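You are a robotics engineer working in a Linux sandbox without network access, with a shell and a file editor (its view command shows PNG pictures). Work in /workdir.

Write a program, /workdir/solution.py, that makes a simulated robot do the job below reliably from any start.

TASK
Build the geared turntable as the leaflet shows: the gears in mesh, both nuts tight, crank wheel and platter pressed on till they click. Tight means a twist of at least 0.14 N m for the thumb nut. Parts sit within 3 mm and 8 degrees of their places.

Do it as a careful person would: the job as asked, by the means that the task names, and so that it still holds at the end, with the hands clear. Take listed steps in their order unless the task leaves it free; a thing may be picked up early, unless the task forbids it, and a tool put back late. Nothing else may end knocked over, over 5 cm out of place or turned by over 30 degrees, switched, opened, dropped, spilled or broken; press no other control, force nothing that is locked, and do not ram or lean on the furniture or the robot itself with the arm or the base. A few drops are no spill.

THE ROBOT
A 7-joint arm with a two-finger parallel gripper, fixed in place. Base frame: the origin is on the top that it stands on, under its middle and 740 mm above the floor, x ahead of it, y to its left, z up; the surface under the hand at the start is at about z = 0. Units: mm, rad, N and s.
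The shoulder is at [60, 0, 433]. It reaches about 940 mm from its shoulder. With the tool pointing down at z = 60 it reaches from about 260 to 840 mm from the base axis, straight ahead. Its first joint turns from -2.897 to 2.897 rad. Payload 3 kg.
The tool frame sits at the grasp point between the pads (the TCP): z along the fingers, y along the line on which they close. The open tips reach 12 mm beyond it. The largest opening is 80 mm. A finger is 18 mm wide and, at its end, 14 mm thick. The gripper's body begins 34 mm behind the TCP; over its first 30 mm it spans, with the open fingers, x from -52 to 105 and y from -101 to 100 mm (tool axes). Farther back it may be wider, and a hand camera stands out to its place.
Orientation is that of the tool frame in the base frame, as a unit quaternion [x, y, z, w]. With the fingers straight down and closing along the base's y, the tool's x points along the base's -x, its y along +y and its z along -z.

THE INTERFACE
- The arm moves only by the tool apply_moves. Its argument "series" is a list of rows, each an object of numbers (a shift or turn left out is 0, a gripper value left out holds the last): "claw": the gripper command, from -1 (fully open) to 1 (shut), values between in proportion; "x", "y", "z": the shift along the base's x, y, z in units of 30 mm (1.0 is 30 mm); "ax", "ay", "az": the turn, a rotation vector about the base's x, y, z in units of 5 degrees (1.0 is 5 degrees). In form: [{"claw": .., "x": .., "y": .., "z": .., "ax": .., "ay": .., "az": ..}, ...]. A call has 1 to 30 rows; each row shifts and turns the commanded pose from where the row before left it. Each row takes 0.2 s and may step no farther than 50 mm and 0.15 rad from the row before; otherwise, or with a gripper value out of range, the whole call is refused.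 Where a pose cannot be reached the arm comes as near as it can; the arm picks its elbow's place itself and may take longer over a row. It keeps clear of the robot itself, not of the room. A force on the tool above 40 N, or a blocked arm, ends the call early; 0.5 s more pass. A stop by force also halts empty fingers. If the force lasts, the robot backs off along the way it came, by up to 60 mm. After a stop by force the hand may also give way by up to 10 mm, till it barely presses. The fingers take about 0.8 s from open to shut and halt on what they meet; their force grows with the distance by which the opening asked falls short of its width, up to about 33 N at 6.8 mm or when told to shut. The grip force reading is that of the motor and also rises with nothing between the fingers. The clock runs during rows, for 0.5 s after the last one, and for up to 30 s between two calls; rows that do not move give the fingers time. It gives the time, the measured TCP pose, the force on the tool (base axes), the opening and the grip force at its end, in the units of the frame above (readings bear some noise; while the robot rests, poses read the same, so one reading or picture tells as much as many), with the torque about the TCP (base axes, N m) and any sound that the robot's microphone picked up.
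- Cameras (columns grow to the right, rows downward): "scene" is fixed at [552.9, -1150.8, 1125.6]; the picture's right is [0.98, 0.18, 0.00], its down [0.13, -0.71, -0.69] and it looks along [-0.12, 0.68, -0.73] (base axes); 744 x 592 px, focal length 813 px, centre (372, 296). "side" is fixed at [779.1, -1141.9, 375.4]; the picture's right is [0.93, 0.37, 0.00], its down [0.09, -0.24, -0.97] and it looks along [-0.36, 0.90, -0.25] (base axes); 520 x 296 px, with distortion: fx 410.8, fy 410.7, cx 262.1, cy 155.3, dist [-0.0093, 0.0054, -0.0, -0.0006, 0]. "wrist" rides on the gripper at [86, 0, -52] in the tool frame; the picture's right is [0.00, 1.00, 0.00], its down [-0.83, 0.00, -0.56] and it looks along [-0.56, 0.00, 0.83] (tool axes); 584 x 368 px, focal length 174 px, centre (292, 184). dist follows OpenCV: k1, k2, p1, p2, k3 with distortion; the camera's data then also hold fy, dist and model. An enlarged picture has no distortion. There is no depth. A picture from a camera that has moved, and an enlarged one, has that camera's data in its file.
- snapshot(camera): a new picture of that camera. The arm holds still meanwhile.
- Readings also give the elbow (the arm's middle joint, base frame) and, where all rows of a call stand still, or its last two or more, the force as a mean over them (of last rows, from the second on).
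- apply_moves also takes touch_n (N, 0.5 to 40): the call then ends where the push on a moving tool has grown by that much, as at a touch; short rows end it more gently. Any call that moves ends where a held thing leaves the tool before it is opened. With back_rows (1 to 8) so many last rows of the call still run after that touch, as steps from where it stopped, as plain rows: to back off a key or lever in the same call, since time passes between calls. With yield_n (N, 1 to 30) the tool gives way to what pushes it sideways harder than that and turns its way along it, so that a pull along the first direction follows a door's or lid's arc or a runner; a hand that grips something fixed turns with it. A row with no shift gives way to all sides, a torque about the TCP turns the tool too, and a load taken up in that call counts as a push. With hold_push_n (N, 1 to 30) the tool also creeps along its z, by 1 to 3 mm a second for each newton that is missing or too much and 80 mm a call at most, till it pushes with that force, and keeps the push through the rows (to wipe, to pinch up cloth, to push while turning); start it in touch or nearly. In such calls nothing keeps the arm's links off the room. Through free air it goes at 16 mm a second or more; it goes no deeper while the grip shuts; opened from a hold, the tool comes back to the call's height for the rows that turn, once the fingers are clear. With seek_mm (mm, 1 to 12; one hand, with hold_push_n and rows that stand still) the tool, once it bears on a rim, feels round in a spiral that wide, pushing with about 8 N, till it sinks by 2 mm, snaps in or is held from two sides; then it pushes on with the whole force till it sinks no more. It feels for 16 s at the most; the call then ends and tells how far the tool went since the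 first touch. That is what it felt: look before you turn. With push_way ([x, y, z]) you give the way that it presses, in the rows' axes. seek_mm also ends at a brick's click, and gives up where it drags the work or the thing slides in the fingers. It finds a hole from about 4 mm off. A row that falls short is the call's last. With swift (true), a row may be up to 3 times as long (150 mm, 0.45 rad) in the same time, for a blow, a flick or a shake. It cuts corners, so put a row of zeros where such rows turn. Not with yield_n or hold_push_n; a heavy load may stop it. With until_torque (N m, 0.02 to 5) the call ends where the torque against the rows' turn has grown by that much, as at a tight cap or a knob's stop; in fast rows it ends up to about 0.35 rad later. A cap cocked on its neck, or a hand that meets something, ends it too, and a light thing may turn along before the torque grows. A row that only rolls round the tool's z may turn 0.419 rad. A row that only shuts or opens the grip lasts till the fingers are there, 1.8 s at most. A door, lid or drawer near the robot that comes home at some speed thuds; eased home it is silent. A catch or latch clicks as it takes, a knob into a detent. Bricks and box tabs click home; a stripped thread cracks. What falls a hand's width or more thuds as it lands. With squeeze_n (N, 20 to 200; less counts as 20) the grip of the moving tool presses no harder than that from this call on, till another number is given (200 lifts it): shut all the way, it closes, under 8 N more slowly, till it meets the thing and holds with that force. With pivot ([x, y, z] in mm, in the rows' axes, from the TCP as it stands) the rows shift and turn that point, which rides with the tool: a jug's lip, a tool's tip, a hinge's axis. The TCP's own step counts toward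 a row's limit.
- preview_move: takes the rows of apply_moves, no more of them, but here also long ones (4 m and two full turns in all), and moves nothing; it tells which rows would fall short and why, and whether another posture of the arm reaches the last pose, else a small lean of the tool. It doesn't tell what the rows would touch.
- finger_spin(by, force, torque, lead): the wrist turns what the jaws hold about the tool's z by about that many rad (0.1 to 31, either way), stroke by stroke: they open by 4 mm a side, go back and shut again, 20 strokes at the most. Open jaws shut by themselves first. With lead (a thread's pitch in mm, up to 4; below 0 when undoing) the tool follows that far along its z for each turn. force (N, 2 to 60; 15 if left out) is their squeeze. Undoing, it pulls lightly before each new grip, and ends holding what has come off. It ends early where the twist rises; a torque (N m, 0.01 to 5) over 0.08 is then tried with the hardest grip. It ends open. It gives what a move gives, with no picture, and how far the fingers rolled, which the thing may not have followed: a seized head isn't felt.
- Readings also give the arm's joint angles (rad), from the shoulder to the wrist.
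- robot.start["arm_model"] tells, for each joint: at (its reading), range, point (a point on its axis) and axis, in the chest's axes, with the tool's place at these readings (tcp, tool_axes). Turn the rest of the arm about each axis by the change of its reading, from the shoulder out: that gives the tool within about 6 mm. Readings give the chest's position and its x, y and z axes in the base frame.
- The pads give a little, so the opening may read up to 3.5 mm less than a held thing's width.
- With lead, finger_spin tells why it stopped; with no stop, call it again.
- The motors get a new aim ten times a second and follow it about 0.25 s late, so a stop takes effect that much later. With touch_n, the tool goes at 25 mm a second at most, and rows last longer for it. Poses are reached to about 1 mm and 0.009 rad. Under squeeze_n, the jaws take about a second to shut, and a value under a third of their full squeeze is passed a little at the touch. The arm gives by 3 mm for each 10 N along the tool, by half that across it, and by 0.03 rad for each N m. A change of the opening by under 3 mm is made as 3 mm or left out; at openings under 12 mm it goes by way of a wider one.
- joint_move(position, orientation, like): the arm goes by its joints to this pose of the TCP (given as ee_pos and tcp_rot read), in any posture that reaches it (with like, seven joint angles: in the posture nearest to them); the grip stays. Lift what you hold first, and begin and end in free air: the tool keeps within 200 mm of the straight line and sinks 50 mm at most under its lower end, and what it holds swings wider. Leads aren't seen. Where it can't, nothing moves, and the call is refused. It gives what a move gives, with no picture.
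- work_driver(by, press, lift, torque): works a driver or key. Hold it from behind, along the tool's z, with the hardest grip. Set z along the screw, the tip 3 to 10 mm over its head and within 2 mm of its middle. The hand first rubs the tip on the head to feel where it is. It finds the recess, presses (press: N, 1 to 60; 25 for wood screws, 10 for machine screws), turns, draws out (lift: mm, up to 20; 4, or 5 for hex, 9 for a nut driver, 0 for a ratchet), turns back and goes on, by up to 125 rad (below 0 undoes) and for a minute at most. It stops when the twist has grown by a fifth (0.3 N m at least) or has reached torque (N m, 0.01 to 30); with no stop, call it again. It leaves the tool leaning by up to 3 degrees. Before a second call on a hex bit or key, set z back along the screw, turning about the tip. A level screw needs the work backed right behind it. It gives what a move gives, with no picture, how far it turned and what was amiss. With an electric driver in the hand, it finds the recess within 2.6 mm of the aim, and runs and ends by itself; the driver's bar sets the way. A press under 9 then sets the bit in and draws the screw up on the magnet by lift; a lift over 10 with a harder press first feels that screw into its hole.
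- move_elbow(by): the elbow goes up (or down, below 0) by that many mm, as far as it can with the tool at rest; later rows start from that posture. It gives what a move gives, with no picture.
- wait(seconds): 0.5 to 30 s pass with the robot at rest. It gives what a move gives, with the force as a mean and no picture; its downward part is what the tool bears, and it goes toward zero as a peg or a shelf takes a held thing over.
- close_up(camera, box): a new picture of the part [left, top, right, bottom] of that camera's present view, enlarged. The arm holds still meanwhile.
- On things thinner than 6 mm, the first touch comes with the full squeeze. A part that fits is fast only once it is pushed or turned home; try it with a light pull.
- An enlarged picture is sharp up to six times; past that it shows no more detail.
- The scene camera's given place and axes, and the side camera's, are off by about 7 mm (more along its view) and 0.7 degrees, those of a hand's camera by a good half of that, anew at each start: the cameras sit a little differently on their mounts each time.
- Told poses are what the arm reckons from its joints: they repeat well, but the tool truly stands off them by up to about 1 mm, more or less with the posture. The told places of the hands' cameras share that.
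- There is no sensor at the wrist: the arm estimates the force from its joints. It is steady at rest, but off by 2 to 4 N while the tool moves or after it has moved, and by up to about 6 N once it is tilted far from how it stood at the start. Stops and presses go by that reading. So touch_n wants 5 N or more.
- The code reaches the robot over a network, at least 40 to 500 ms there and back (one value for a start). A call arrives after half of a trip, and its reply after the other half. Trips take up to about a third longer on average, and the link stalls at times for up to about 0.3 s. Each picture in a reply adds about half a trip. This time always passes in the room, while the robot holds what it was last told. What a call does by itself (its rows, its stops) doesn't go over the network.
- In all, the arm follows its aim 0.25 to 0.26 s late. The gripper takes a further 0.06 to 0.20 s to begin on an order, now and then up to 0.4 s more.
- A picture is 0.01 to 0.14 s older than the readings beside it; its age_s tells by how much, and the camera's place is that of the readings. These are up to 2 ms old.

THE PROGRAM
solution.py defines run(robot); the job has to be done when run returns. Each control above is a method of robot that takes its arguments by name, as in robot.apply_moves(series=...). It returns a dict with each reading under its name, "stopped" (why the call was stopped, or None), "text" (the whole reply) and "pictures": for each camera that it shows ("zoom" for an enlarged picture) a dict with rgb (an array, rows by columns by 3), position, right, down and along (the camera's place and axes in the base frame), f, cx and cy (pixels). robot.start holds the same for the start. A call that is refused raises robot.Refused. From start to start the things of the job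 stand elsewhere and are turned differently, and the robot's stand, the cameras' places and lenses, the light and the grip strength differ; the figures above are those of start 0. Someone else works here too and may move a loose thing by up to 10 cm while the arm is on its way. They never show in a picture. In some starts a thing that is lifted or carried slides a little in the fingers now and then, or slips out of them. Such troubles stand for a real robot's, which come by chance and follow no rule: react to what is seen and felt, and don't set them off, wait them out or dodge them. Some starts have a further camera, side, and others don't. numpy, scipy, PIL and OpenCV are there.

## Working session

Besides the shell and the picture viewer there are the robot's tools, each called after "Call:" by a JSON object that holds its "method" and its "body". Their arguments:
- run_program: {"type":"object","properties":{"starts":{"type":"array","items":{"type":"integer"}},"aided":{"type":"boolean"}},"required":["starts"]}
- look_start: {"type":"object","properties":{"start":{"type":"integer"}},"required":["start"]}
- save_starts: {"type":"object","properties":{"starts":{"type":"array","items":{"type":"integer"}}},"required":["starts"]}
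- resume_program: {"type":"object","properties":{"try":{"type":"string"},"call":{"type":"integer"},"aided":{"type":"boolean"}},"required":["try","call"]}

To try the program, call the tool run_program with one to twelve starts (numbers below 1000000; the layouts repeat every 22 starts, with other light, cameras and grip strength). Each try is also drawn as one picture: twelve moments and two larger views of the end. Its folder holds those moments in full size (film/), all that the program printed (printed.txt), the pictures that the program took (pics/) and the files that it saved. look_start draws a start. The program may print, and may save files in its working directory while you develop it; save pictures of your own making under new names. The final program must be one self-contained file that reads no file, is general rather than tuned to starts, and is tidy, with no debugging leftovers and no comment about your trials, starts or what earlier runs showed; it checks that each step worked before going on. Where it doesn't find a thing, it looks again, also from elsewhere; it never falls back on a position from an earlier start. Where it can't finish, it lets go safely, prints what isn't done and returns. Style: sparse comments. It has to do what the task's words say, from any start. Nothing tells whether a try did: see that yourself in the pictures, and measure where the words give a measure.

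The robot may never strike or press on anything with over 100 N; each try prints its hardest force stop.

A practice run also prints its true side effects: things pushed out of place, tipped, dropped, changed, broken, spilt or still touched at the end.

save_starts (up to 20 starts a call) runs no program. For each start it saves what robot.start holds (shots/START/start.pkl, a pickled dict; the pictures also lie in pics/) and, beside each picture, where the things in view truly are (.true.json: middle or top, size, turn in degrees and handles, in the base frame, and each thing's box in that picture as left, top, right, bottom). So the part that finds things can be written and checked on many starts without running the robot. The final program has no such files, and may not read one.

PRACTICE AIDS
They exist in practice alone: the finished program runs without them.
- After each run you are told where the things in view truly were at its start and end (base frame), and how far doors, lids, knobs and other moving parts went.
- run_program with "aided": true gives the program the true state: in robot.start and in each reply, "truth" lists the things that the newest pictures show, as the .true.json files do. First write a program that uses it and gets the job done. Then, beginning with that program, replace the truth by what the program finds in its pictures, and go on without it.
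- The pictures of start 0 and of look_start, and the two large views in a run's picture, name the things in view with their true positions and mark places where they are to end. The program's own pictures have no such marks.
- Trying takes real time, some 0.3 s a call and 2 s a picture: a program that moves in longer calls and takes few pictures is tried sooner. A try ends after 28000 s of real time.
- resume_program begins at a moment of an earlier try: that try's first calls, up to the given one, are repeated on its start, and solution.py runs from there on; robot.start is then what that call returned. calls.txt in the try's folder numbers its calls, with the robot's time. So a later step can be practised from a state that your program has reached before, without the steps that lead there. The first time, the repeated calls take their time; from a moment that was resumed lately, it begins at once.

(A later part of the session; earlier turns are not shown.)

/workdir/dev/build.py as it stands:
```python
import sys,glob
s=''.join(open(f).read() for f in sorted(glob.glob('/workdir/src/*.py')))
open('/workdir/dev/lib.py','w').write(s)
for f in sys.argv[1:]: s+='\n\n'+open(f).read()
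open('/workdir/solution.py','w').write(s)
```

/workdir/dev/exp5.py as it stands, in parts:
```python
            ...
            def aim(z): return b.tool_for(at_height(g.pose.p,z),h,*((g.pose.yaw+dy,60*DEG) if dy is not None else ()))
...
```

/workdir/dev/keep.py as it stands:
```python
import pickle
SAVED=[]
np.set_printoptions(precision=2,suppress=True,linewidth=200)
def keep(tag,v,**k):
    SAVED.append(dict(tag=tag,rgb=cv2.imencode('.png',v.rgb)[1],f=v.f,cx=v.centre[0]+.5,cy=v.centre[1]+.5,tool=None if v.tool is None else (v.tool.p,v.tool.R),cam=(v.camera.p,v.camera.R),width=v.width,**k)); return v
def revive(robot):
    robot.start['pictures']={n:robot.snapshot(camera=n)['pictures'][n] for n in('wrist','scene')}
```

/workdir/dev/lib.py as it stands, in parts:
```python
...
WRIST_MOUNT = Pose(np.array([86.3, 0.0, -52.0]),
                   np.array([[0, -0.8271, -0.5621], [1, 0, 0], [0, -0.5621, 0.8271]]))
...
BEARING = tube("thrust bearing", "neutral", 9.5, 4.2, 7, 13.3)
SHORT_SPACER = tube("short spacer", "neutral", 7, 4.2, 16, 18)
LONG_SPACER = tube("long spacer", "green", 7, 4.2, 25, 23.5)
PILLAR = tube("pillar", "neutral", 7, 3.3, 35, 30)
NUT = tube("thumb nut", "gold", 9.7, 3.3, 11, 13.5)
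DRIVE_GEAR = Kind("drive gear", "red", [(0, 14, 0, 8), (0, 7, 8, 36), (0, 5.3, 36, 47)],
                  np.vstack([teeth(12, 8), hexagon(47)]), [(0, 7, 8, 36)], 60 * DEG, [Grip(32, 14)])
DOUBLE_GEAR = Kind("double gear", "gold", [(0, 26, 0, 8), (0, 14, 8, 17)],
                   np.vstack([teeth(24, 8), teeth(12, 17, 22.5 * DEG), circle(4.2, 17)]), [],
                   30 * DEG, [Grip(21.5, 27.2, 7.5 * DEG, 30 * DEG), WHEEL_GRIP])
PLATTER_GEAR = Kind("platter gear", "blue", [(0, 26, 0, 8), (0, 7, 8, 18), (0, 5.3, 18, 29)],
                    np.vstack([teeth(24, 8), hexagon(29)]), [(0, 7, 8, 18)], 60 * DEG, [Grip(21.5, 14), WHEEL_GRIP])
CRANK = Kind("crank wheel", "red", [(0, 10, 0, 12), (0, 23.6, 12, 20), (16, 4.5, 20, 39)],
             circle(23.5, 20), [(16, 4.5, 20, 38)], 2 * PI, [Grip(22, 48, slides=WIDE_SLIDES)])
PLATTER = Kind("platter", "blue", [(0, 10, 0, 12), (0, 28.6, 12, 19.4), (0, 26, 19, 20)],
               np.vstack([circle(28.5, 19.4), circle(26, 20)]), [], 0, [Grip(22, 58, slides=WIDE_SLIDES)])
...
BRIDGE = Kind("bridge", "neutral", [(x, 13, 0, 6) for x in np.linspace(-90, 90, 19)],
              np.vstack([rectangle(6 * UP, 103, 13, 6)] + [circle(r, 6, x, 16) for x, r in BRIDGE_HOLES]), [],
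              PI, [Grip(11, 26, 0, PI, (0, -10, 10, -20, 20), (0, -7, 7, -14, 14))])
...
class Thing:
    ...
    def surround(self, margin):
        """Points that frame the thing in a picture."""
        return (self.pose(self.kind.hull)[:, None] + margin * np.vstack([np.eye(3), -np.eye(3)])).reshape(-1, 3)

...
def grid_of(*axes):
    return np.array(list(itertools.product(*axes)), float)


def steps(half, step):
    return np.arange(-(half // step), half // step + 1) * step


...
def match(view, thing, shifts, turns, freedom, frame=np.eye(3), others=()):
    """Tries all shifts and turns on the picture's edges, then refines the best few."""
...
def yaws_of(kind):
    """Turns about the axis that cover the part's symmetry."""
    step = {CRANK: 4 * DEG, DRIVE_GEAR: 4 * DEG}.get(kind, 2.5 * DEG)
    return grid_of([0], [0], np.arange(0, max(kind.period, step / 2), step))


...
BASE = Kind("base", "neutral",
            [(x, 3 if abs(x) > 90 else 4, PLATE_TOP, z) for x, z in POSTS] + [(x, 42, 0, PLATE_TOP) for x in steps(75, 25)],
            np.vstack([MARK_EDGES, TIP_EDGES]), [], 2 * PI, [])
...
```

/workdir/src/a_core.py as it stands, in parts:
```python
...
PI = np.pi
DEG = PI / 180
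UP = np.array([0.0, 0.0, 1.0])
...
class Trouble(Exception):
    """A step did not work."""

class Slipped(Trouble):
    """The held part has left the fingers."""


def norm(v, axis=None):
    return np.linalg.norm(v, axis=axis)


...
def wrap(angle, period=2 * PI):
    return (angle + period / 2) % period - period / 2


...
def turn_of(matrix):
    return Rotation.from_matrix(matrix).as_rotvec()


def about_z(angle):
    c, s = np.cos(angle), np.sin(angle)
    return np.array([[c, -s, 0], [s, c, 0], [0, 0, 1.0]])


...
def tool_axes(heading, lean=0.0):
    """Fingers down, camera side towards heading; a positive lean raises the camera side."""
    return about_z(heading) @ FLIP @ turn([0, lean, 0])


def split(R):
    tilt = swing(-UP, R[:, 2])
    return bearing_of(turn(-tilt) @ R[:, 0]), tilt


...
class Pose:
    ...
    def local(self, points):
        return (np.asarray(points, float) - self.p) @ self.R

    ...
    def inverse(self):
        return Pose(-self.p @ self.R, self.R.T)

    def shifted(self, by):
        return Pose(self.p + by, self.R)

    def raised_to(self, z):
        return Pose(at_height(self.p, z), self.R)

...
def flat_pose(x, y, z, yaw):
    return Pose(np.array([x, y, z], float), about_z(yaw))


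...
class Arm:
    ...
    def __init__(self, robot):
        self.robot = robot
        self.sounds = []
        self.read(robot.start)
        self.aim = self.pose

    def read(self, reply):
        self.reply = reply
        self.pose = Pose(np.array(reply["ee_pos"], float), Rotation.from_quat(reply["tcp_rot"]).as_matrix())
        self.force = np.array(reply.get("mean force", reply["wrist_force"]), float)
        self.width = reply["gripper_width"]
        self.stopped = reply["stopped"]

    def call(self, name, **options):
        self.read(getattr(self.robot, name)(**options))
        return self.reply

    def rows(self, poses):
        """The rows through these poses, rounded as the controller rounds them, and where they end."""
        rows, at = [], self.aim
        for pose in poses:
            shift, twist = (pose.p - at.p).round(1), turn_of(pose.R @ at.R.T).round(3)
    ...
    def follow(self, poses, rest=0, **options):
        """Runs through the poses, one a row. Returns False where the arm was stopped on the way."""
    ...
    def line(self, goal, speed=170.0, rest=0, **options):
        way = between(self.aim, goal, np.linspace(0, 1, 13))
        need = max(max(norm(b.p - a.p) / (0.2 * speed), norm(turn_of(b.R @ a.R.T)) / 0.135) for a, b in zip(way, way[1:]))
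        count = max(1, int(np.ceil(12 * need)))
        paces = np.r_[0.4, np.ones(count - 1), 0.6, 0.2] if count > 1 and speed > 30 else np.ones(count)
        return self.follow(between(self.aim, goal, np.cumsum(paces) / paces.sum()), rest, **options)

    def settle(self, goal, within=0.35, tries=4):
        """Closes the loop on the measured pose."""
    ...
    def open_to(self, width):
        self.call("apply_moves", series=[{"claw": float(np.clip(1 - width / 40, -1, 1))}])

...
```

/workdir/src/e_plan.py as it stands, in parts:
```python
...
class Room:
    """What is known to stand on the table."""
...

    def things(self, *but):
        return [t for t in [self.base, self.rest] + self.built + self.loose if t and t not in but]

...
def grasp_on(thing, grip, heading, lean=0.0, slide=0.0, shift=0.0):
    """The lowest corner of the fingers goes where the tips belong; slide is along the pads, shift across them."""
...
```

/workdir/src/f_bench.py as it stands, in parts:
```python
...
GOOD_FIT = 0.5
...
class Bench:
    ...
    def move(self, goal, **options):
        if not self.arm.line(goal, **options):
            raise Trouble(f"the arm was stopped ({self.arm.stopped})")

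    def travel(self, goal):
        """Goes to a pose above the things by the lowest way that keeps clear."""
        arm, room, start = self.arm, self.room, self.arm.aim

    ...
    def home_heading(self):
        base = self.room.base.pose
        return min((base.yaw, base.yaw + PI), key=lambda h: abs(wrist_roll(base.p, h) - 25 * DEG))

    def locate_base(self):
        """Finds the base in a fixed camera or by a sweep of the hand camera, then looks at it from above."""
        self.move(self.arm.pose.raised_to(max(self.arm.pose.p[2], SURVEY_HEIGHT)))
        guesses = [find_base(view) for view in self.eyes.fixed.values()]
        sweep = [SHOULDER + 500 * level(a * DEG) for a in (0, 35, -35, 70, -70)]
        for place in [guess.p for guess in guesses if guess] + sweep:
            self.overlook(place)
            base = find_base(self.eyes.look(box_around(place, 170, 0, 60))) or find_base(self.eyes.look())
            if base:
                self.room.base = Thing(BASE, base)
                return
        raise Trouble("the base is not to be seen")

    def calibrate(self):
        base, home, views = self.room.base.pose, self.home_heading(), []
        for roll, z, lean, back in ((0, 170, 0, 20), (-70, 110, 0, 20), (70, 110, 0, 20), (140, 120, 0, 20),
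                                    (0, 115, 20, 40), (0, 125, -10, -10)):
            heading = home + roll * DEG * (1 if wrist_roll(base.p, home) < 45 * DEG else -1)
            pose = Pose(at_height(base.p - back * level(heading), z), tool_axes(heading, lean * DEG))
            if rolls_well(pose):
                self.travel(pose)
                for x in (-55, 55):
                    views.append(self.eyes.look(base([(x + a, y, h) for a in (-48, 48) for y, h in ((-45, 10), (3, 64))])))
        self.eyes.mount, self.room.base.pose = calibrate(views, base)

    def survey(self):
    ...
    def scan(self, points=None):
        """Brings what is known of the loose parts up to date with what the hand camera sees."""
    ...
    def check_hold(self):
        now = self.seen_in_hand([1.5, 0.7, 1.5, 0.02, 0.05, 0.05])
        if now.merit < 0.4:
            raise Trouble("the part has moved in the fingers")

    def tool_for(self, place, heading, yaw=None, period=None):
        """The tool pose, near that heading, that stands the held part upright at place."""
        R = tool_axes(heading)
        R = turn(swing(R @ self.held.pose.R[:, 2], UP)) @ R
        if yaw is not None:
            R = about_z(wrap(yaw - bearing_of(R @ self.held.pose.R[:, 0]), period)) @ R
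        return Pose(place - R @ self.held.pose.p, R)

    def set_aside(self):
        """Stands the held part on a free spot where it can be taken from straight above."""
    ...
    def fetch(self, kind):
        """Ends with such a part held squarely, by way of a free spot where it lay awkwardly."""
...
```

View /tmp/a.png

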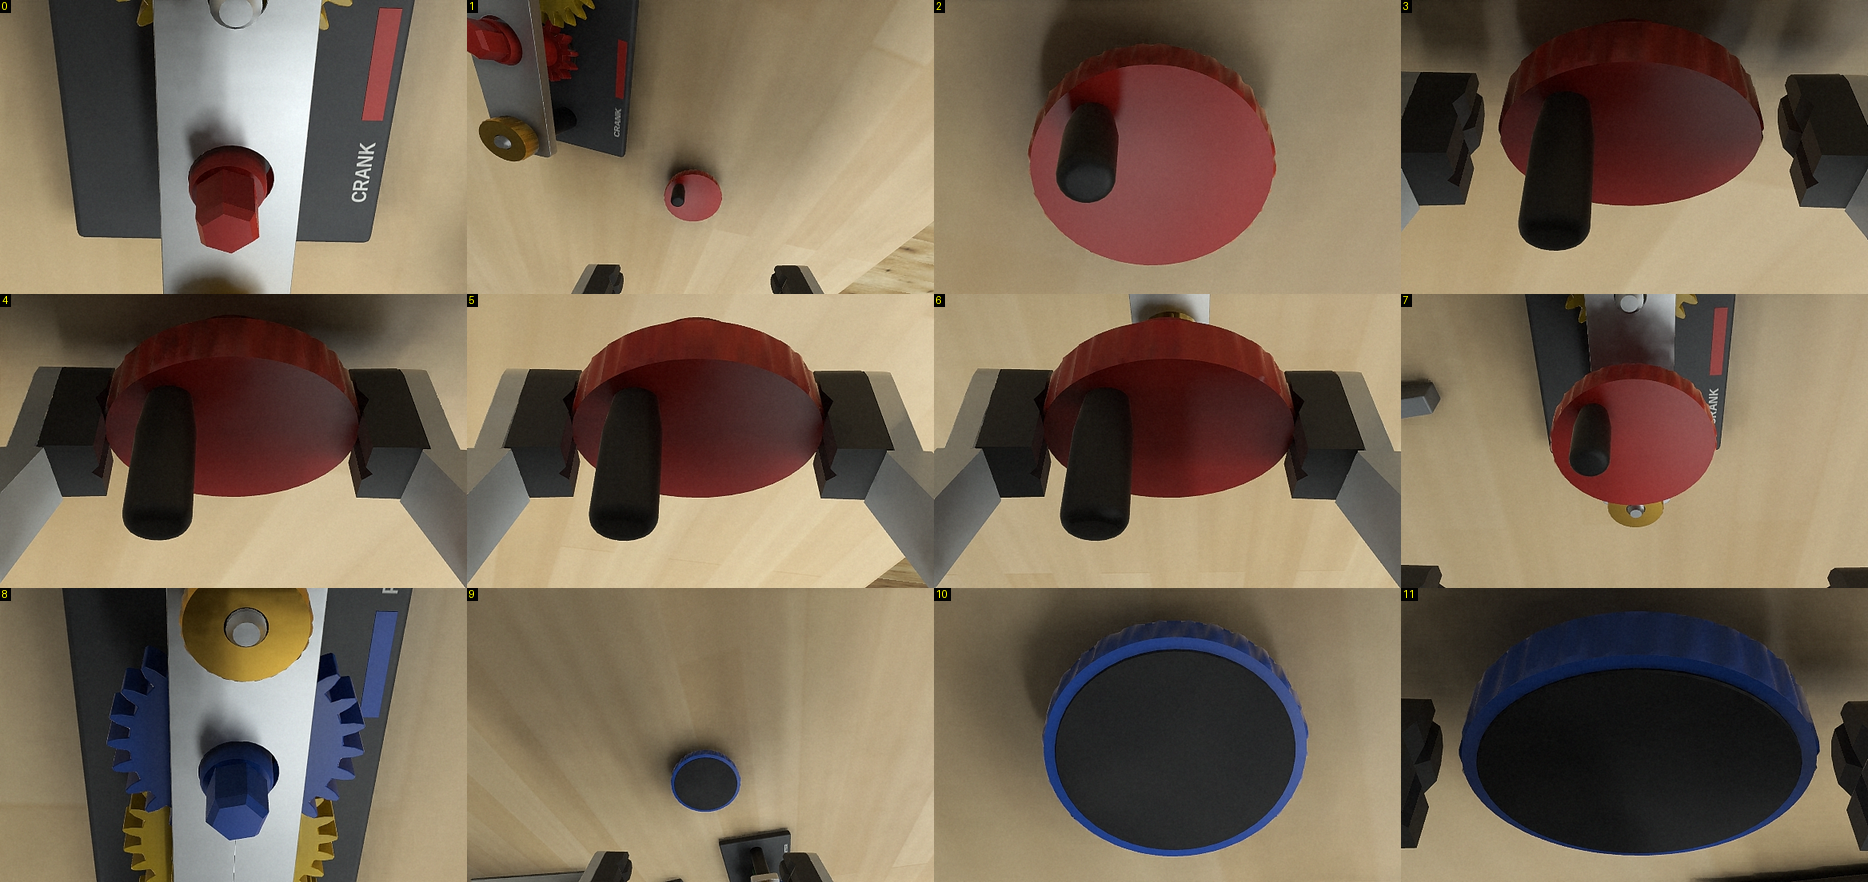

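```bash
cd /workdir && python3 - <<'E'
import re
p='src/a_core.py'; s=open(p).read()
s=s.replace('''        self.sounds = []
''','''        self.heard = ""
''')
s=s.replace('''        self.stopped = reply["stopped"]

    def call(self, name, **options):
        self.read(getattr(self.robot, name)(**options))
        return self.reply
''','''        self.stopped = reply["stopped"]
        self.heard += str(reply.get("heard", ""))

    def call(self, name, **options):
        try:
            self.read(getattr(self.robot, name)(**options))
        except self.robot.Refused as refusal:
            raise Trouble(f"{name} was refused ({refusal})") from refusal
        return self.reply
''')
s=s.replace('''class Slipped(Trouble):
    """The held part has left the fingers."""


''','')
open(p,'w').write(s)

p='src/f_bench.py'; s=open(p).read()
s=s.replace('''        if not self.arm.line(goal, **options):
            raise Trouble(f"the arm was stopped ({self.arm.stopped})")
''','''        if not self.arm.line(goal, **options):
            raise Trouble(f"the arm was stopped ({self.arm.stopped})")

    def holding(self):
        return self.held is not None and self.arm.width > self.grasp.grip.width - 6
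''')
s=s.replace('''            if base:
                self.room.base = Thing(BASE, base)
                return
''','''            if base:
                self.room.move_base(base)
                return
''')
s=s.replace('''        for roll, z, lean, back in ((0, 170, 0, 20), (-70, 110, 0, 20), (70, 110, 0, 20), (140, 120, 0, 20),
                                    (0, 115, 20, 40), (0, 125, -10, -10)):
''','''        for roll, z, lean, back in ((0, 170, 0, 20), (-70, 110, 0, 20), (70, 110, 0, 20), (140, 120, 0, 20),
                                    (0, 115, 20, 40), (0, 110, 0, 110), (0, 110, 0, -50)):
''')
s=s.replace('''        self.eyes.mount, self.room.base.pose = calibrate(views, base)
''','''        self.eyes.mount, base = calibrate(views, base)
        self.room.move_base(base)
''')
s=s.replace('''        if now.merit < 0.4:
            raise Trouble("the part has moved in the fingers")
''','''        if now.merit < 0.4:
            raise Trouble("the part has moved in the fingers")
        if norm(now.middle - self.held.middle) > 1.3:
            self.held = now
''')
open(p,'w').write(s)

p='src/e_plan.py'; s=open(p).read()
s=s.replace('''    def things(self, *but):''','''    def move_base(self, pose):
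        for thing in self.built:
            thing.pose = pose @ self.base.pose.inverse() @ thing.pose
        self.base = Thing(BASE, pose)

    def things(self, *but):''')
open(p,'w').write(s)
E
cat > src/g_build.py <<'E'


# ---------------------------------------------------------------- building

@dataclass
class Step:
    """A part, its seat in the base's axes and the height at which it meets its post."""
    kind: Kind
    x: float
    z: float
    entry: float


STEPS = [Step(BEARING, -54.75, 10, 43), Step(BEARING, -18.25, 10, 55),
         Step(SHORT_SPACER, 18.25, 10, 55), Step(LONG_SPACER, 54.75, 10, 43),
         Step(DRIVE_GEAR, -54.75, 17, 43), Step(DOUBLE_GEAR, -18.25, 17, 55),
         Step(DOUBLE_GEAR, 18.25, 26, 55), Step(PLATTER_GEAR, 54.75, 35, 43),
         Step(PILLAR, -92.75, 10, 64), Step(PILLAR, 92.75, 10, 64), Step(BRIDGE, 0, 45, 64),
         Step(NUT, -92.75, 50.5, 64), Step(NUT, 92.75, 50.5, 64),
         Step(CRANK, -54.75, 53, 64), Step(PLATTER, 54.75, 53, 64)]
MESHING = (DOUBLE_GEAR, PLATTER_GEAR)
WHEELS = (CRANK, PLATTER)
SEATED = 2.0
FIRM_PUSH = 32.0


class Builder(Bench):
    def __init__(self, robot):
        super().__init__(robot)
        self.tare, self.on_post, self.fast = 0.0, False, False

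    def seat(self, step, z=None):
        return self.room.base.pose([step.x, 0, step.z if z is None else z])

    def follow_base(self, spread=3.0):
        """Measures the base again from where the hand is."""
        room = self.room
        view = self.eyes.look(room.base.pose(grid_of([-98, 98], [-40, 5], [10, 64])))
        others = room.built + ([Thing(self.held.kind, self.arm.pose @ self.held.pose)] if self.held else [])
        fit = match(view, room.base, grid_of(steps(spread, 0.7), steps(spread, 0.7), [0]),
                    grid_of([0], [0], steps(spread / 150, 0.006)), [0.7, 0.7, 0, 0, 0, 0.003], others=others)
        if fit.merit < 0.3:
            raise Trouble("the base is not where it was")
        room.move_base(fit.pose)
        return fit

    def wanted_yaw(self, step):
        """The turn that the part must have on its seat, and the period of it."""
        along, built = self.room.base.pose.yaw, self.room.built
        if step.kind in MESHING:
            tooth = built[-1].pose.yaw + 22.5 * DEG * (built[-1].kind is DOUBLE_GEAR)
            return along + PI - (tooth - along) / 2 + 7.5 * DEG, 15 * DEG
        if step.kind is BRIDGE:
            return along, PI
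        if step.kind is CRANK:
            return next(t for t in built if t.kind is DRIVE_GEAR).pose.yaw, 60 * DEG
        return None, None

    def aim_at(self, step, z):
        heading = self.home_heading() - 33 * DEG * (step.kind is PLATTER)
        return self.tool_for(self.seat(step, z), heading, *self.wanted_yaw(step))

    def above(self, z):
        """How far the held part's foot is above that height."""
        return (self.arm.pose @ self.held.pose).p[2] - self.room.base.pose.p[2] - z

    def push(self):
        return self.arm.force[2] - self.tare

    def lower(self, z, speed=10.0):
        """Lowers the held part till its foot is at that height or it touches."""
        self.arm.line(self.arm.aim.shifted(-self.above(z) * UP), speed=speed, rest=2, touch_n=8)

    def press(self, z, force, done=lambda: False):
        """Pushes on in small steps, till the foot is at that height or the push is that hard."""
        for _ in range(50):
            if self.above(z) < 0.5 or self.push() > force or done():
                break
            depth = min(self.above(z), np.clip((force + 3 - self.push()) / 4, 1, 2.5))
            if not self.arm.follow([self.arm.aim.shifted(-share * depth * UP) for share in (0.5, 1)], rest=2):
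                break

    def ease(self):
        self.arm.follow([self.arm.aim.raised_to(self.arm.pose.p[2])], rest=1)

    def turn_in(self, angles):
        """Turns the part about its axis under a light push, till teeth or flats let it sink."""
        arm, level_before = self.arm, self.above(0)
        self.press(level_before - 2, 5)
        start = arm.aim
        axis = Pose((start @ self.held.pose).p, np.eye(3))
        for angle in angles:
            arm.line(axis @ flat_pose(0, 0, 0, angle) @ axis.inverse() @ start, speed=30, rest=2)
            self.press(level_before - 3, 5)
            if self.above(level_before) < -2:
                return

    def thread_on(self, step):
        """Starts the held part over its post."""
        arm = self.arm
        self.travel(self.aim_at(step, step.entry + 14))
        for _ in range(3):
            self.check_hold()
            self.follow_base()
            over = self.aim_at(step, step.entry + 2)
            self.move(over, speed=40, rest=2)
            arm.settle(over)
            self.tare = arm.force[2]
            self.lower(step.entry - 3, speed=5)
            if self.above(step.entry) < -1.5:
                self.on_post = True
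                return
            self.move(self.aim_at(step, step.entry + 14), speed=40, rest=2)
        raise Trouble(f"the {step.kind.name} does not find its post")

    def take_again(self, step, part):
        """Grips a part that is already on its post."""
        arm, grip = self.arm, step.kind.grips[0]
        heading = self.home_heading() - 33 * DEG * (step.kind is PLATTER)
        if grip.period:
            heading += wrap(part.pose.yaw + grip.turn - heading, grip.period)
        self.grasp = grasp_on(part, grip, heading)
        pose = self.grasp.pose
        self.travel(pose.raised_to(max(arm.aim.p[2], pose.p[2] + 30)))
        arm.open_to(self.grasp.opening)
        self.move(pose.shifted(25 * UP), rest=1)
        self.move(pose, speed=25, rest=2, touch_n=10)
        arm.settle(pose)
        self.tare = arm.force[2]
        arm.open_to(0)
        self.held, self.on_post = Thing(step.kind, arm.pose.inverse() @ part.pose), True
        if not self.holding():
            raise Trouble(f"the {step.kind.name} is not in the fingers")

    def screw_down(self, step):
        arm = self.arm
        if self.above(step.z) < SEATED:
            self.fast = self.tighten()
            return
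        self.lower(step.z, speed=5)
        for _ in range(4):
            arm.call("finger_spin", by=31, force=30, torque=0.25, lead=0.8)
            if arm.stopped:
                break
        arm.aim = arm.pose

    def tighten(self):
        """Turns the seated nut as hard as the grip allows, then tries whether it resists."""
        arm, start = self.arm, self.arm.aim

        def stroke(angle, torque):
            arm.open_to(0)
            free = arm.follow([Pose(start.p, about_z(-a) @ start.R) for a in np.arange(0.04, angle, 0.04)], until_torque=torque)
            turned = norm(turn_of(arm.pose.R @ start.R.T))
            arm.open_to(self.grasp.opening)
            self.move(start, rest=1)
            arm.settle(start, 0.6, 2)
            return not free and turned < 0.3

        for _ in range(3):
            stroke(1.0, 0.55)
        return stroke(0.4, 0.22) and stroke(0.4, 0.22)

    def snap_on(self, step):
        arm = self.arm
        self.lower(step.z)
        if self.above(step.z) > 4:
            self.turn_in(np.arange(6, 67, 6) * DEG)
            self.lower(step.z)
        if self.above(step.z) < 4:
            self.press(step.z - 3, FIRM_PUSH + 3, lambda: "snap" in arm.heard or "click" in arm.heard)
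            self.press(step.z - 1, min(self.push() + 4, FIRM_PUSH))
        self.fast = "snap" in arm.heard or "click" in arm.heard

    def drive_home(self, step):
        if step.kind is NUT:
            self.screw_down(step)
        elif step.kind in WHEELS:
            self.snap_on(step)
        else:
            self.lower(step.z)
            if step.kind in MESHING and self.above(step.z) > 4:
                self.turn_in(np.array([3, -3, 6, -6, 9, -9]) * DEG)
                self.lower(step.z)
            self.press(step.z, FIRM_PUSH if step.kind is BEARING else 12 if self.above(step.z) < SEATED else 22)
        self.let_go()

    def let_go(self):
        arm = self.arm
        self.ease()
        arm.open_to(min(self.grasp.grip.width + 12, 80))
        self.held, self.on_post = None, False
        self.move(arm.aim.shifted(15 * UP), speed=40)
        self.move(arm.aim.raised_to(max(arm.aim.p[2], 112)), speed=100, rest=2)
        arm.open_to(80)

    def inspect(self, step):
        """The part as it sits on its post, or None."""
        self.travel(Pose(self.seat(step, 125 if step.kind in WHEELS else 112), tool_axes(self.home_heading())))
        self.follow_base(6)
        guess = Thing(step.kind, Pose(self.seat(step), self.room.base.pose.R))
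        view = self.eyes.look(np.vstack([guess.surround(8), self.seat(step, step.entry + 8)]))
        turns = grid_of([0], [0], [0]) if step.kind is BRIDGE else yaws_of(step.kind)
        fit = match(view, guess, grid_of([0], [0], np.arange(-2, step.entry - step.z + 1, 0.6)), turns,
                    [0.25, 0.25, 2, 0, 0, 0.1 * (step.kind.period > 0)], others=self.room.built + [self.room.base])
        return fit if fit.merit > GOOD_FIT else None

    def recover(self):
        """Frees the hand and takes stock of the table again."""
        arm = self.arm
        arm.aim = arm.pose
        if self.holding() and not self.on_post:
            self.set_aside()
        elif self.grasp:
            self.let_go()
        self.locate_base()
        self.scan()

    def build(self, step):
        """Works at a step till the part is seen on its seat and, if it has to be, fastened."""
        self.fast, self.arm.heard = step.kind not in (NUT, *WHEELS), ""
        part, look = None, False
        for _ in range(10):
            try:
                part = self.inspect(step) if look else None
                look = True
                if part and self.fast and part.pose.p[2] - self.seat(step)[2] < SEATED:
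                    self.room.built.append(part)
                    return
                if part:
                    self.take_again(step, part)
                else:
                    self.fetch(step.kind)
                    self.thread_on(step)
                self.drive_home(step)
            except Trouble:
                self.recover()
        raise Trouble(f"the {step.kind.name} does not get to its seat")
E
cat > dev/trace.py <<'E'
import traceback,time,sys
def trace(cls,name,fmt):
    f=getattr(cls,name)
    def g(self,*a,**k):
        r=f(self,*a,**k)
        try: t=fmt(self,r,*a,**k)
        except Exception as e: t='FMT '+repr(e)
        if t: LOG(t)
        return r
    setattr(cls,name,g)
LOGS=[];B=[None];TRUTH=[None];NC=[0]
class Proxy:
    def __init__(s,r): s.r=r; s.start=r.start; s.Refused=r.Refused
    def __getattr__(s,n):
        def g(**k):
            NC[0]+=1; x=getattr(s.r,n)(**k)
            if x.get('pictures'): TRUTH[0]=x.get('truth')
            return x
        return g
def LOG(t): LOGS.append(f"[{B[0].arm.reply['time']:.0f} c{NC[0]} v{len(SAVED)}] {t}")
def pv(P): return f'{P.p.round(2)} ax{(P.R[:,2]*1e3).round()} yaw{P.yaw/DEG:.1f}'
def tru(t):
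    if not TRUTH[0]: return ''
    c=[e for e in TRUTH[0] if t.kind.name in e['name']]
    if not c: return ' T none'
    e=min(c,key=lambda e:norm(e['centre']-t.middle))
    return f" Terr{(t.middle-e['centre']).round(1)} yaw{e['yaw']:.0f} tilt{e['tilt']}"
KEYS={'stopped','text','time','ee_pos','tcp_rot','wrist_force','mean force','torque','gripper_width','grasp_force','joint angles','elbow','pictures','truth','chest position','chest axes',"joints allow a turn about the tool's z of"}
def on_call(s,r,name,**k):
    x={a:b for a,b in r.items() if a not in KEYS and not a.startswith('stopped')}
    if r['stopped'] or x or name!='apply_moves': return f"   {sys._getframe(3).f_code.co_name}/{sys._getframe(4).f_code.co_name} {name} {r['stopped'] and r['stopped'][:90]} {x} p{s.pose.p} F{s.force} w{s.width}"
trace(Arm,'call',on_call)
def on_look(s,v,*a):
    b=B[0];keep(sys._getframe(2).f_code.co_name,v,held=b.held and (b.held.kind.name,b.held.pose.p,b.held.pose.R),truth=TRUTH[0],base=b.room.base and (b.room.base.pose.p,b.room.base.pose.R),built=[(t.kind.name,t.pose.p,t.pose.R) for t in b.room.built])
trace(Eyes,'look',on_look)
_ti=Trouble.__init__
def ti(s,*a):
    Exception.__init__(s,*a); LOG('TROUBLE '+str(a[0])[:200]+' @'+'<'.join(f.name for f in traceback.extract_stack()[::-1][1:12] if f.name!='g'))
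Trouble.__init__=ti
trace(Bench,'calibrate',lambda s,r:f'CAL {(WRIST_MOUNT.inverse()@s.eyes.mount).p} {turn_of((WRIST_MOUNT.inverse()@s.eyes.mount).R)*1e3} base {pv(s.room.base.pose)}')
trace(Bench,'survey',lambda s,r:f'SURVEY leaflet {s.room.leaflet and s.room.leaflet.p} n={len(s.room.loose)} '+' '.join(f'{t.kind.name[:3]}{t.kind.name.split()[-1][:2]}:{t.merit:.2f}' for t in s.room.loose))
trace(Bench,'line_up',lambda s,r,k:f'LINEUP {k.name} {pv(r[0].pose)} m{r[0].merit:.2f} lean{norm(split(r[1].pose.R)[1])/DEG:.0f} plain{r[1].plain}'+tru(r[0]))
trace(Bench,'seen_in_hand',lambda s,r,*a:f'  hand {pv(r.pose)} m{r.merit:.2f} was {s.held.pose.p.round(2)} w{s.arm.width}'+tru(Thing(r.kind,s.arm.pose@r.pose)))
trace(Bench,'set_aside',lambda s,r:f'ASIDE')
trace(Builder,'recover',lambda s,r:f'RECOVERED')
_mb=Room.move_base
def mb(s,p):
    s.change=s.base and s.base.pose.inverse()@p; _mb(s,p)
Room.move_base=mb
trace(Builder,'follow_base',lambda s,r,*a:f'  base {s.room.change.p[:2].round(2)} {s.room.change.yaw/DEG:.2f} m{r.merit:.2f}')
trace(Builder,'lower',lambda s,r,z,**k:f'  lower {z}: {s.above(z):.1f} F{s.push():.0f}')
trace(Builder,'press',lambda s,r,z,f,*a:f'  press {z:.1f}: {s.above(z):.1f} F{s.push():.0f}/{f:.0f}')
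trace(Builder,'tighten',lambda s,r:f'  TIGHT {r}')
trace(Builder,'inspect',lambda s,r,st:f'INSPECT {st.kind.name} '+(f'{(s.room.base.pose.local(r.pose.p)-[st.x,0,st.z]).round(2)} yaw{r.pose.yaw/DEG:.1f} m{r.merit:.2f}'+tru(r) if r else 'None'))
def dump(b):
    open('log.txt','w').write('\n'.join(LOGS)+'\n')
    r=b.room
    pickle.dump(dict(views=SAVED,base=r.base and (r.base.pose.p,r.base.pose.R),mount=(b.eyes.mount.p,b.eyes.mount.R),leaflet=r.leaflet and (r.leaflet.p,r.leaflet.R),
        loose=[(t.kind.name,t.pose.p,t.pose.R) for t in r.loose],built=[(t.kind.name,t.pose.p,t.pose.R) for t in r.built]),open('data.pkl','wb'))
E
cat > dev/main1.py <<'E'
def run(robot):
    b=B[0]=Builder(Proxy(robot))
    try:
        b.survey()
        for st in STEPS: b.build(st)
        print('ALL DONE')
    except Exception: print(traceback.format_exc()[-300:])
    print(len(b.room.built),'built; troubles',sum('TROUBLE' in l for l in LOGS))
    dump(b)
E
python3 dev/build.py dev/keep.py dev/trace.py dev/main1.py; python3 -c "import solution"
```

```text
(no output)
```

Call:
{"method": "run_program", "body": {"starts": [0,1,3,5], "aided": true}}

```text
start 0: the program ran to its end; ended at 1252 s after 984 calls; force stops 0; side effects: none; picture: runs/027_start0/film.png
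truly, at the start (base frame, mm): thrust bearing middle [555.0, -379.0, 4.0], turned -173.0 degrees; bridge pillar middle [696.0, -320.0, 18.0], turned -110.0 degrees; thrust bearing middle [480.0, -413.0, 4.0], turned -3.0 degrees; bridge pillar middle [604.0, -370.0, 18.0], turned 149.0 degrees; short spacer middle [364.0, -84.0, 8.0], turned 49.0 degrees; long spacer middle [657.0, -406.0, 13.0], turned 14.0 degrees; drive gear middle [325.0, 25.0, 24.0], turned -24.0 degrees; double gear middle [299.0, -121.0, 9.0], turned -78.0 degrees; double gear middle [311.0, -362.0, 9.0], turned -77.0 degrees; platter gear middle [229.0, -285.0, 15.0], turned 164.0 degrees; gear bridge middle [597.0, -166.0, 15.0], turned -35.0 degrees; thumb nut middle [630.0, -314.0, 6.0], turned -46.0 degrees; thumb nut middle [697.0, -252.0, 6.0], turned -27.0 degrees; crank wheel middle [409.0, -38.0, 20.0], turned -36.0 degrees; platter middle [790.0, -392.0, 10.0], turned 174.0 degrees; leaflet middle [655.0, 35.0, 133.0], turned -51.0 degrees
truly, at the end (base frame, mm): thrust bearing middle [467.0, -213.0, 14.0], turned -160.0 degrees; bridge pillar middle [546.0, -292.0, 27.0], turned -113.0 degrees; thrust bearing middle [442.0, -187.0, 13.0], turned 21.0 degrees; bridge pillar middle [414.0, -161.0, 27.0], turned 151.0 degrees; short spacer middle [493.0, -239.0, 18.0], turned 32.0 degrees; long spacer middle [519.0, -264.0, 22.0], turned 16.0 degrees; drive gear middle [442.0, -187.0, 40.0], turned -54.0 degrees; double gear middle [493.0, -239.0, 34.0], turned -77.0 degrees; double gear middle [467.0, -213.0, 26.0], turned -49.0 degrees; platter gear middle [519.0, -265.0, 49.0], turned -167.0 degrees; gear bridge middle [479.0, -227.0, 57.0], turned -46.0 degrees; thumb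 nut middle [630.0, -314.0, 6.0], turned -46.0 degrees; thumb nut middle [697.0, -252.0, 6.0], turned -27.0 degrees; crank wheel middle [409.0, -38.0, 20.0], turned -36.0 degrees; platter middle [790.0, -392.0, 10.0], turned 174.0 degrees; turntable base middle [480.0, -226.0, 32.0], turned -45.0 degrees
ck (most recent call last):
  File "solution.py", line 1517, in run
    for st in STEPS: b.build(st)
                     ~~~~~~~^^^^
  File "solution.py", line 1440, in build
    raise Trouble(f"the {step.kind.name} does not get to its seat")
<run_path>.Trouble: the bridge does not get to its seat

10 built; troubles 11

start 1: the program ran to its end; ended at 665 s after 843 calls; force stops 0; side effects: none; picture: runs/027_start1/film.png
truly, at the start (base frame, mm): thrust bearing middle [560.0, -518.0, 4.0], turned -53.0 degrees; bridge pillar middle [654.0, -109.0, 18.0], turned -90.0 degrees; thrust bearing middle [822.0, -196.0, 4.0], turned -132.0 degrees; bridge pillar middle [784.0, -286.0, 18.0], turned -55.0 degrees; short spacer middle [444.0, -277.0, 8.0], turned -171.0 degrees; long spacer middle [547.0, 6.0, 13.0], turned 116.0 degrees; drive gear middle [335.0, -166.0, 24.0], turned -89.0 degrees; double gear middle [505.0, 45.0, 9.0], turned 34.0 degrees; double gear middle [490.0, -336.0, 9.0], turned -15.0 degrees; platter gear middle [242.0, 109.0, 15.0], turned -62.0 degrees; gear bridge middle [567.0, -114.0, 15.0], turned -49.0 degrees; thumb nut middle [728.0, -266.0, 6.0], turned 8.0 degrees; thumb nut middle [733.0, -149.0, 6.0], turned -179.0 degrees; crank wheel middle [314.0, -313.0, 20.0], turned -136.0 degrees; platter middle [755.0, -451.0, 10.0], turned -33.0 degrees; turntable base middle [516.0, -191.0, 32.0],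 turned -45.0 degrees
truly, at the end (base frame, mm): thrust bearing middle [560.0, -518.0, 4.0], turned -53.0 degrees; bridge pillar middle [654.0, -109.0, 18.0], turned -90.0 degrees; thrust bearing middle [478.0, -152.0, 14.0], turned 157.0 degrees; bridge pillar middle [784.0, -286.0, 18.0], turned -55.0 degrees; short spacer middle [444.0, -277.0, 8.0], turned -171.0 degrees; long spacer middle [547.0, 6.0, 13.0], turned 116.0 degrees; drive gear middle [335.0, -166.0, 24.0], turned -89.0 degrees; double gear middle [505.0, 45.0, 9.0], turned 34.0 degrees; double gear middle [490.0, -336.0, 9.0], turned -15.0 degrees; platter gear middle [242.0, 109.0, 15.0], turned -62.0 degrees; gear bridge middle [567.0, -114.0, 15.0], turned -49.0 degrees; thumb nut middle [728.0, -266.0, 6.0], turned 8.0 degrees; thumb nut middle [733.0, -149.0, 6.0], turned -179.0 degrees; crank wheel middle [314.0, -313.0, 20.0], turned -136.0 degrees; platter middle [755.0, -451.0, 10.0], turned -33.0 degrees; turntable base middle [516.0, -191.0, 32.0], turned -45.0 degrees
 recent call last):
  File "solution.py", line 1517, in run
    for st in STEPS: b.build(st)
                     ~~~~~~~^^^^
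  File "solution.py", line 1440, in build
    raise Trouble(f"the {step.kind.name} does not get to its seat")
<run_path>.Trouble: the thrust bearing does not get to its seat

1 built; troubles 11

start 3: the program ran to its end; ended at 1053 s after 776 calls; force stops 0; side effects: tt nut0 on the floor; picture: runs/027_start3/film.png
truly, at the start (base frame, mm): thrust bearing middle [467.0, -394.0, 4.0], turned 87.0 degrees; bridge pillar middle [718.0, -199.0, 18.0], turned -133.0 degrees; thrust bearing middle [515.0, -353.0, 4.0], turned -66.0 degrees; bridge pillar middle [426.0, -218.0, 18.0], turned 104.0 degrees; short spacer middle [782.0, -292.0, 8.0], turned -63.0 degrees; long spacer middle [735.0, -403.0, 13.0], turned 34.0 degrees; drive gear middle [259.0, -65.0, 24.0], turned -56.0 degrees; double gear middle [473.0, -23.0, 9.0], turned 55.0 degrees; double gear middle [253.0, 33.0, 9.0], turned 153.0 degrees; platter gear middle [368.0, -9.0, 15.0], turned 68.0 degrees; gear bridge middle [616.0, -118.0, 15.0], turned -39.0 degrees; thumb nut middle [398.0, -259.0, 6.0], turned 3.0 degrees; thumb nut middle [518.0, -414.0, 6.0], turned 27.0 degrees; crank wheel middle [340.0, -150.0, 20.0], turned -160.0 degrees; platter middle [808.0, -368.0, 10.0], turned -129.0 degrees; turntable base middle [516.0, -191.0, 32.0], turned -45.0 degrees
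truly, at the end (base frame, mm): thrust bearing middle [475.0, -149.0, 13.0], turned 88.0 degrees; bridge pillar middle [579.0, -254.0, 27.0], turned -177.0 degrees; thrust bearing middle [501.0, -175.0, 14.0], turned -124.0 degrees; bridge pillar middle [447.0, -123.0, 27.0], turned 156.0 degrees; short spacer middle [526.0, -201.0, 18.0], turned -68.0 degrees; long spacer middle [552.0, -227.0, 22.0], turned 32.0 degrees; drive gear middle [475.0, -150.0, 40.0], turned -56.0 degrees; double gear middle [500.0, -175.0, 26.0], turned 72.0 degrees; double gear middle [526.0, -201.0, 34.0], turned 101.0 degrees; platter gear middle [552.0, -227.0, 49.0], turned 58.0 degrees; gear bridge middle [513.0, -189.0, 47.0], turned -45.0 degrees; thumb nut middle [-758.0, 817.0, -730.0], turned 142.0 degrees; thumb nut middle [448.0, -122.0, 56.0], turned -29.0 degrees; crank wheel middle [340.0, -150.0, 20.0], turned -160.0 degrees; platter middle [808.0, -368.0, 10.0], turned -129.0 degrees; turntable base middle [513.0, -188.0, 32.0], turned -45.0 degrees
URVEY_HEIGHT), tool_axes(azimuth(place) + PI, lean)))
    ~~~~~~~~~~~^^^^^^^^^^^^^^^^^^^^^^^^^^^^^^^^^^^^^^^^^^^^^^^^^^^^^^^^^^^^^^^^^^^^^^^^^^^^^^^^^^^^^^^^^^^^^^^^^^^^^^^
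  File "solution.py", line 987, in travel
    raise Trouble("there is no clear way")
<run_path>.Trouble: there is no clear way

11 built; troubles 4

start 5: the program ran to its end; ended at 1002 s after 779 calls; force stops 0; side effects: none; picture: runs/027_start5/film.png
truly, at the start (base frame, mm): thrust bearing middle [478.0, 57.0, 4.0], turned -6.0 degrees; bridge pillar middle [688.0, 122.0, 18.0], turned -10.0 degrees; thrust bearing middle [557.0, -31.0, 4.0], turned 87.0 degrees; bridge pillar middle [501.0, 4.0, 18.0], turned 9.0 degrees; short spacer middle [407.0, 7.0, 8.0], turned 89.0 degrees; long spacer middle [558.0, 33.0, 13.0], turned 63.0 degrees; drive gear middle [363.0, 279.0, 24.0], turned 65.0 degrees; double gear middle [277.0, 216.0, 9.0], turned -178.0 degrees; double gear middle [164.0, 270.0, 9.0], turned -142.0 degrees; platter gear middle [365.0, -71.0, 15.0], turned -37.0 degrees; gear bridge middle [523.0, 245.0, 15.0], turned 12.0 degrees; thumb nut middle [677.0, 66.0, 6.0], turned 52.0 degrees; thumb nut middle [828.0, 312.0, 6.0], turned -57.0 degrees; crank wheel middle [298.0, 68.0, 20.0], turned 70.0 degrees; platter middle [702.0, 265.0, 10.0], turned 5.0 degrees; turntable base middle [500.0, 130.0, 32.0], turned 0.0 degrees
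truly, at the end (base frame, mm): thrust bearing middle [482.0, 129.0, 13.0], turned 69.0 degrees; bridge pillar middle [592.0, 129.0, 27.0], turned 5.0 degrees; thrust bearing middle [445.0, 129.0, 13.0], turned 93.0 degrees; bridge pillar middle [407.0, 129.0, 27.0], turned 23.0 degrees; short spacer middle [518.0, 130.0, 18.0], turned 105.0 degrees; long spacer middle [554.0, 130.0, 22.0], turned 8.0 degrees; drive gear middle [445.0, 129.0, 40.0], turned 20.0 degrees; double gear middle [481.0, 129.0, 25.0], turned 147.0 degrees; double gear middle [518.0, 130.0, 34.0], turned -152.0 degrees; platter gear middle [554.0, 130.0, 49.0], turned -3.0 degrees; gear bridge middle [500.0, 129.0, 47.0], turned 0.0 degrees; thumb nut middle [407.0, 129.0, 56.0], turned 50.0 degrees; thumb nut middle [828.0, 312.0, 6.0], turned -57.0 degrees; crank wheel middle [298.0, 68.0, 20.0], turned 70.0 degrees; platter middle [702.0, 265.0, 10.0], turned 5.0 degrees; turntable base middle [500.0, 129.0, 32.0], turned 0.0 degrees
(most recent call last):
  File "solution.py", line 1517, in run
    for st in STEPS: b.build(st)
                     ~~~~~~~^^^^
  File "solution.py", line 1440, in build
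    raise Trouble(f"the {step.kind.name} does not get to its seat")
<run_path>.Trouble: the thumb nut does not get to its seat

12 built; troubles 12
```

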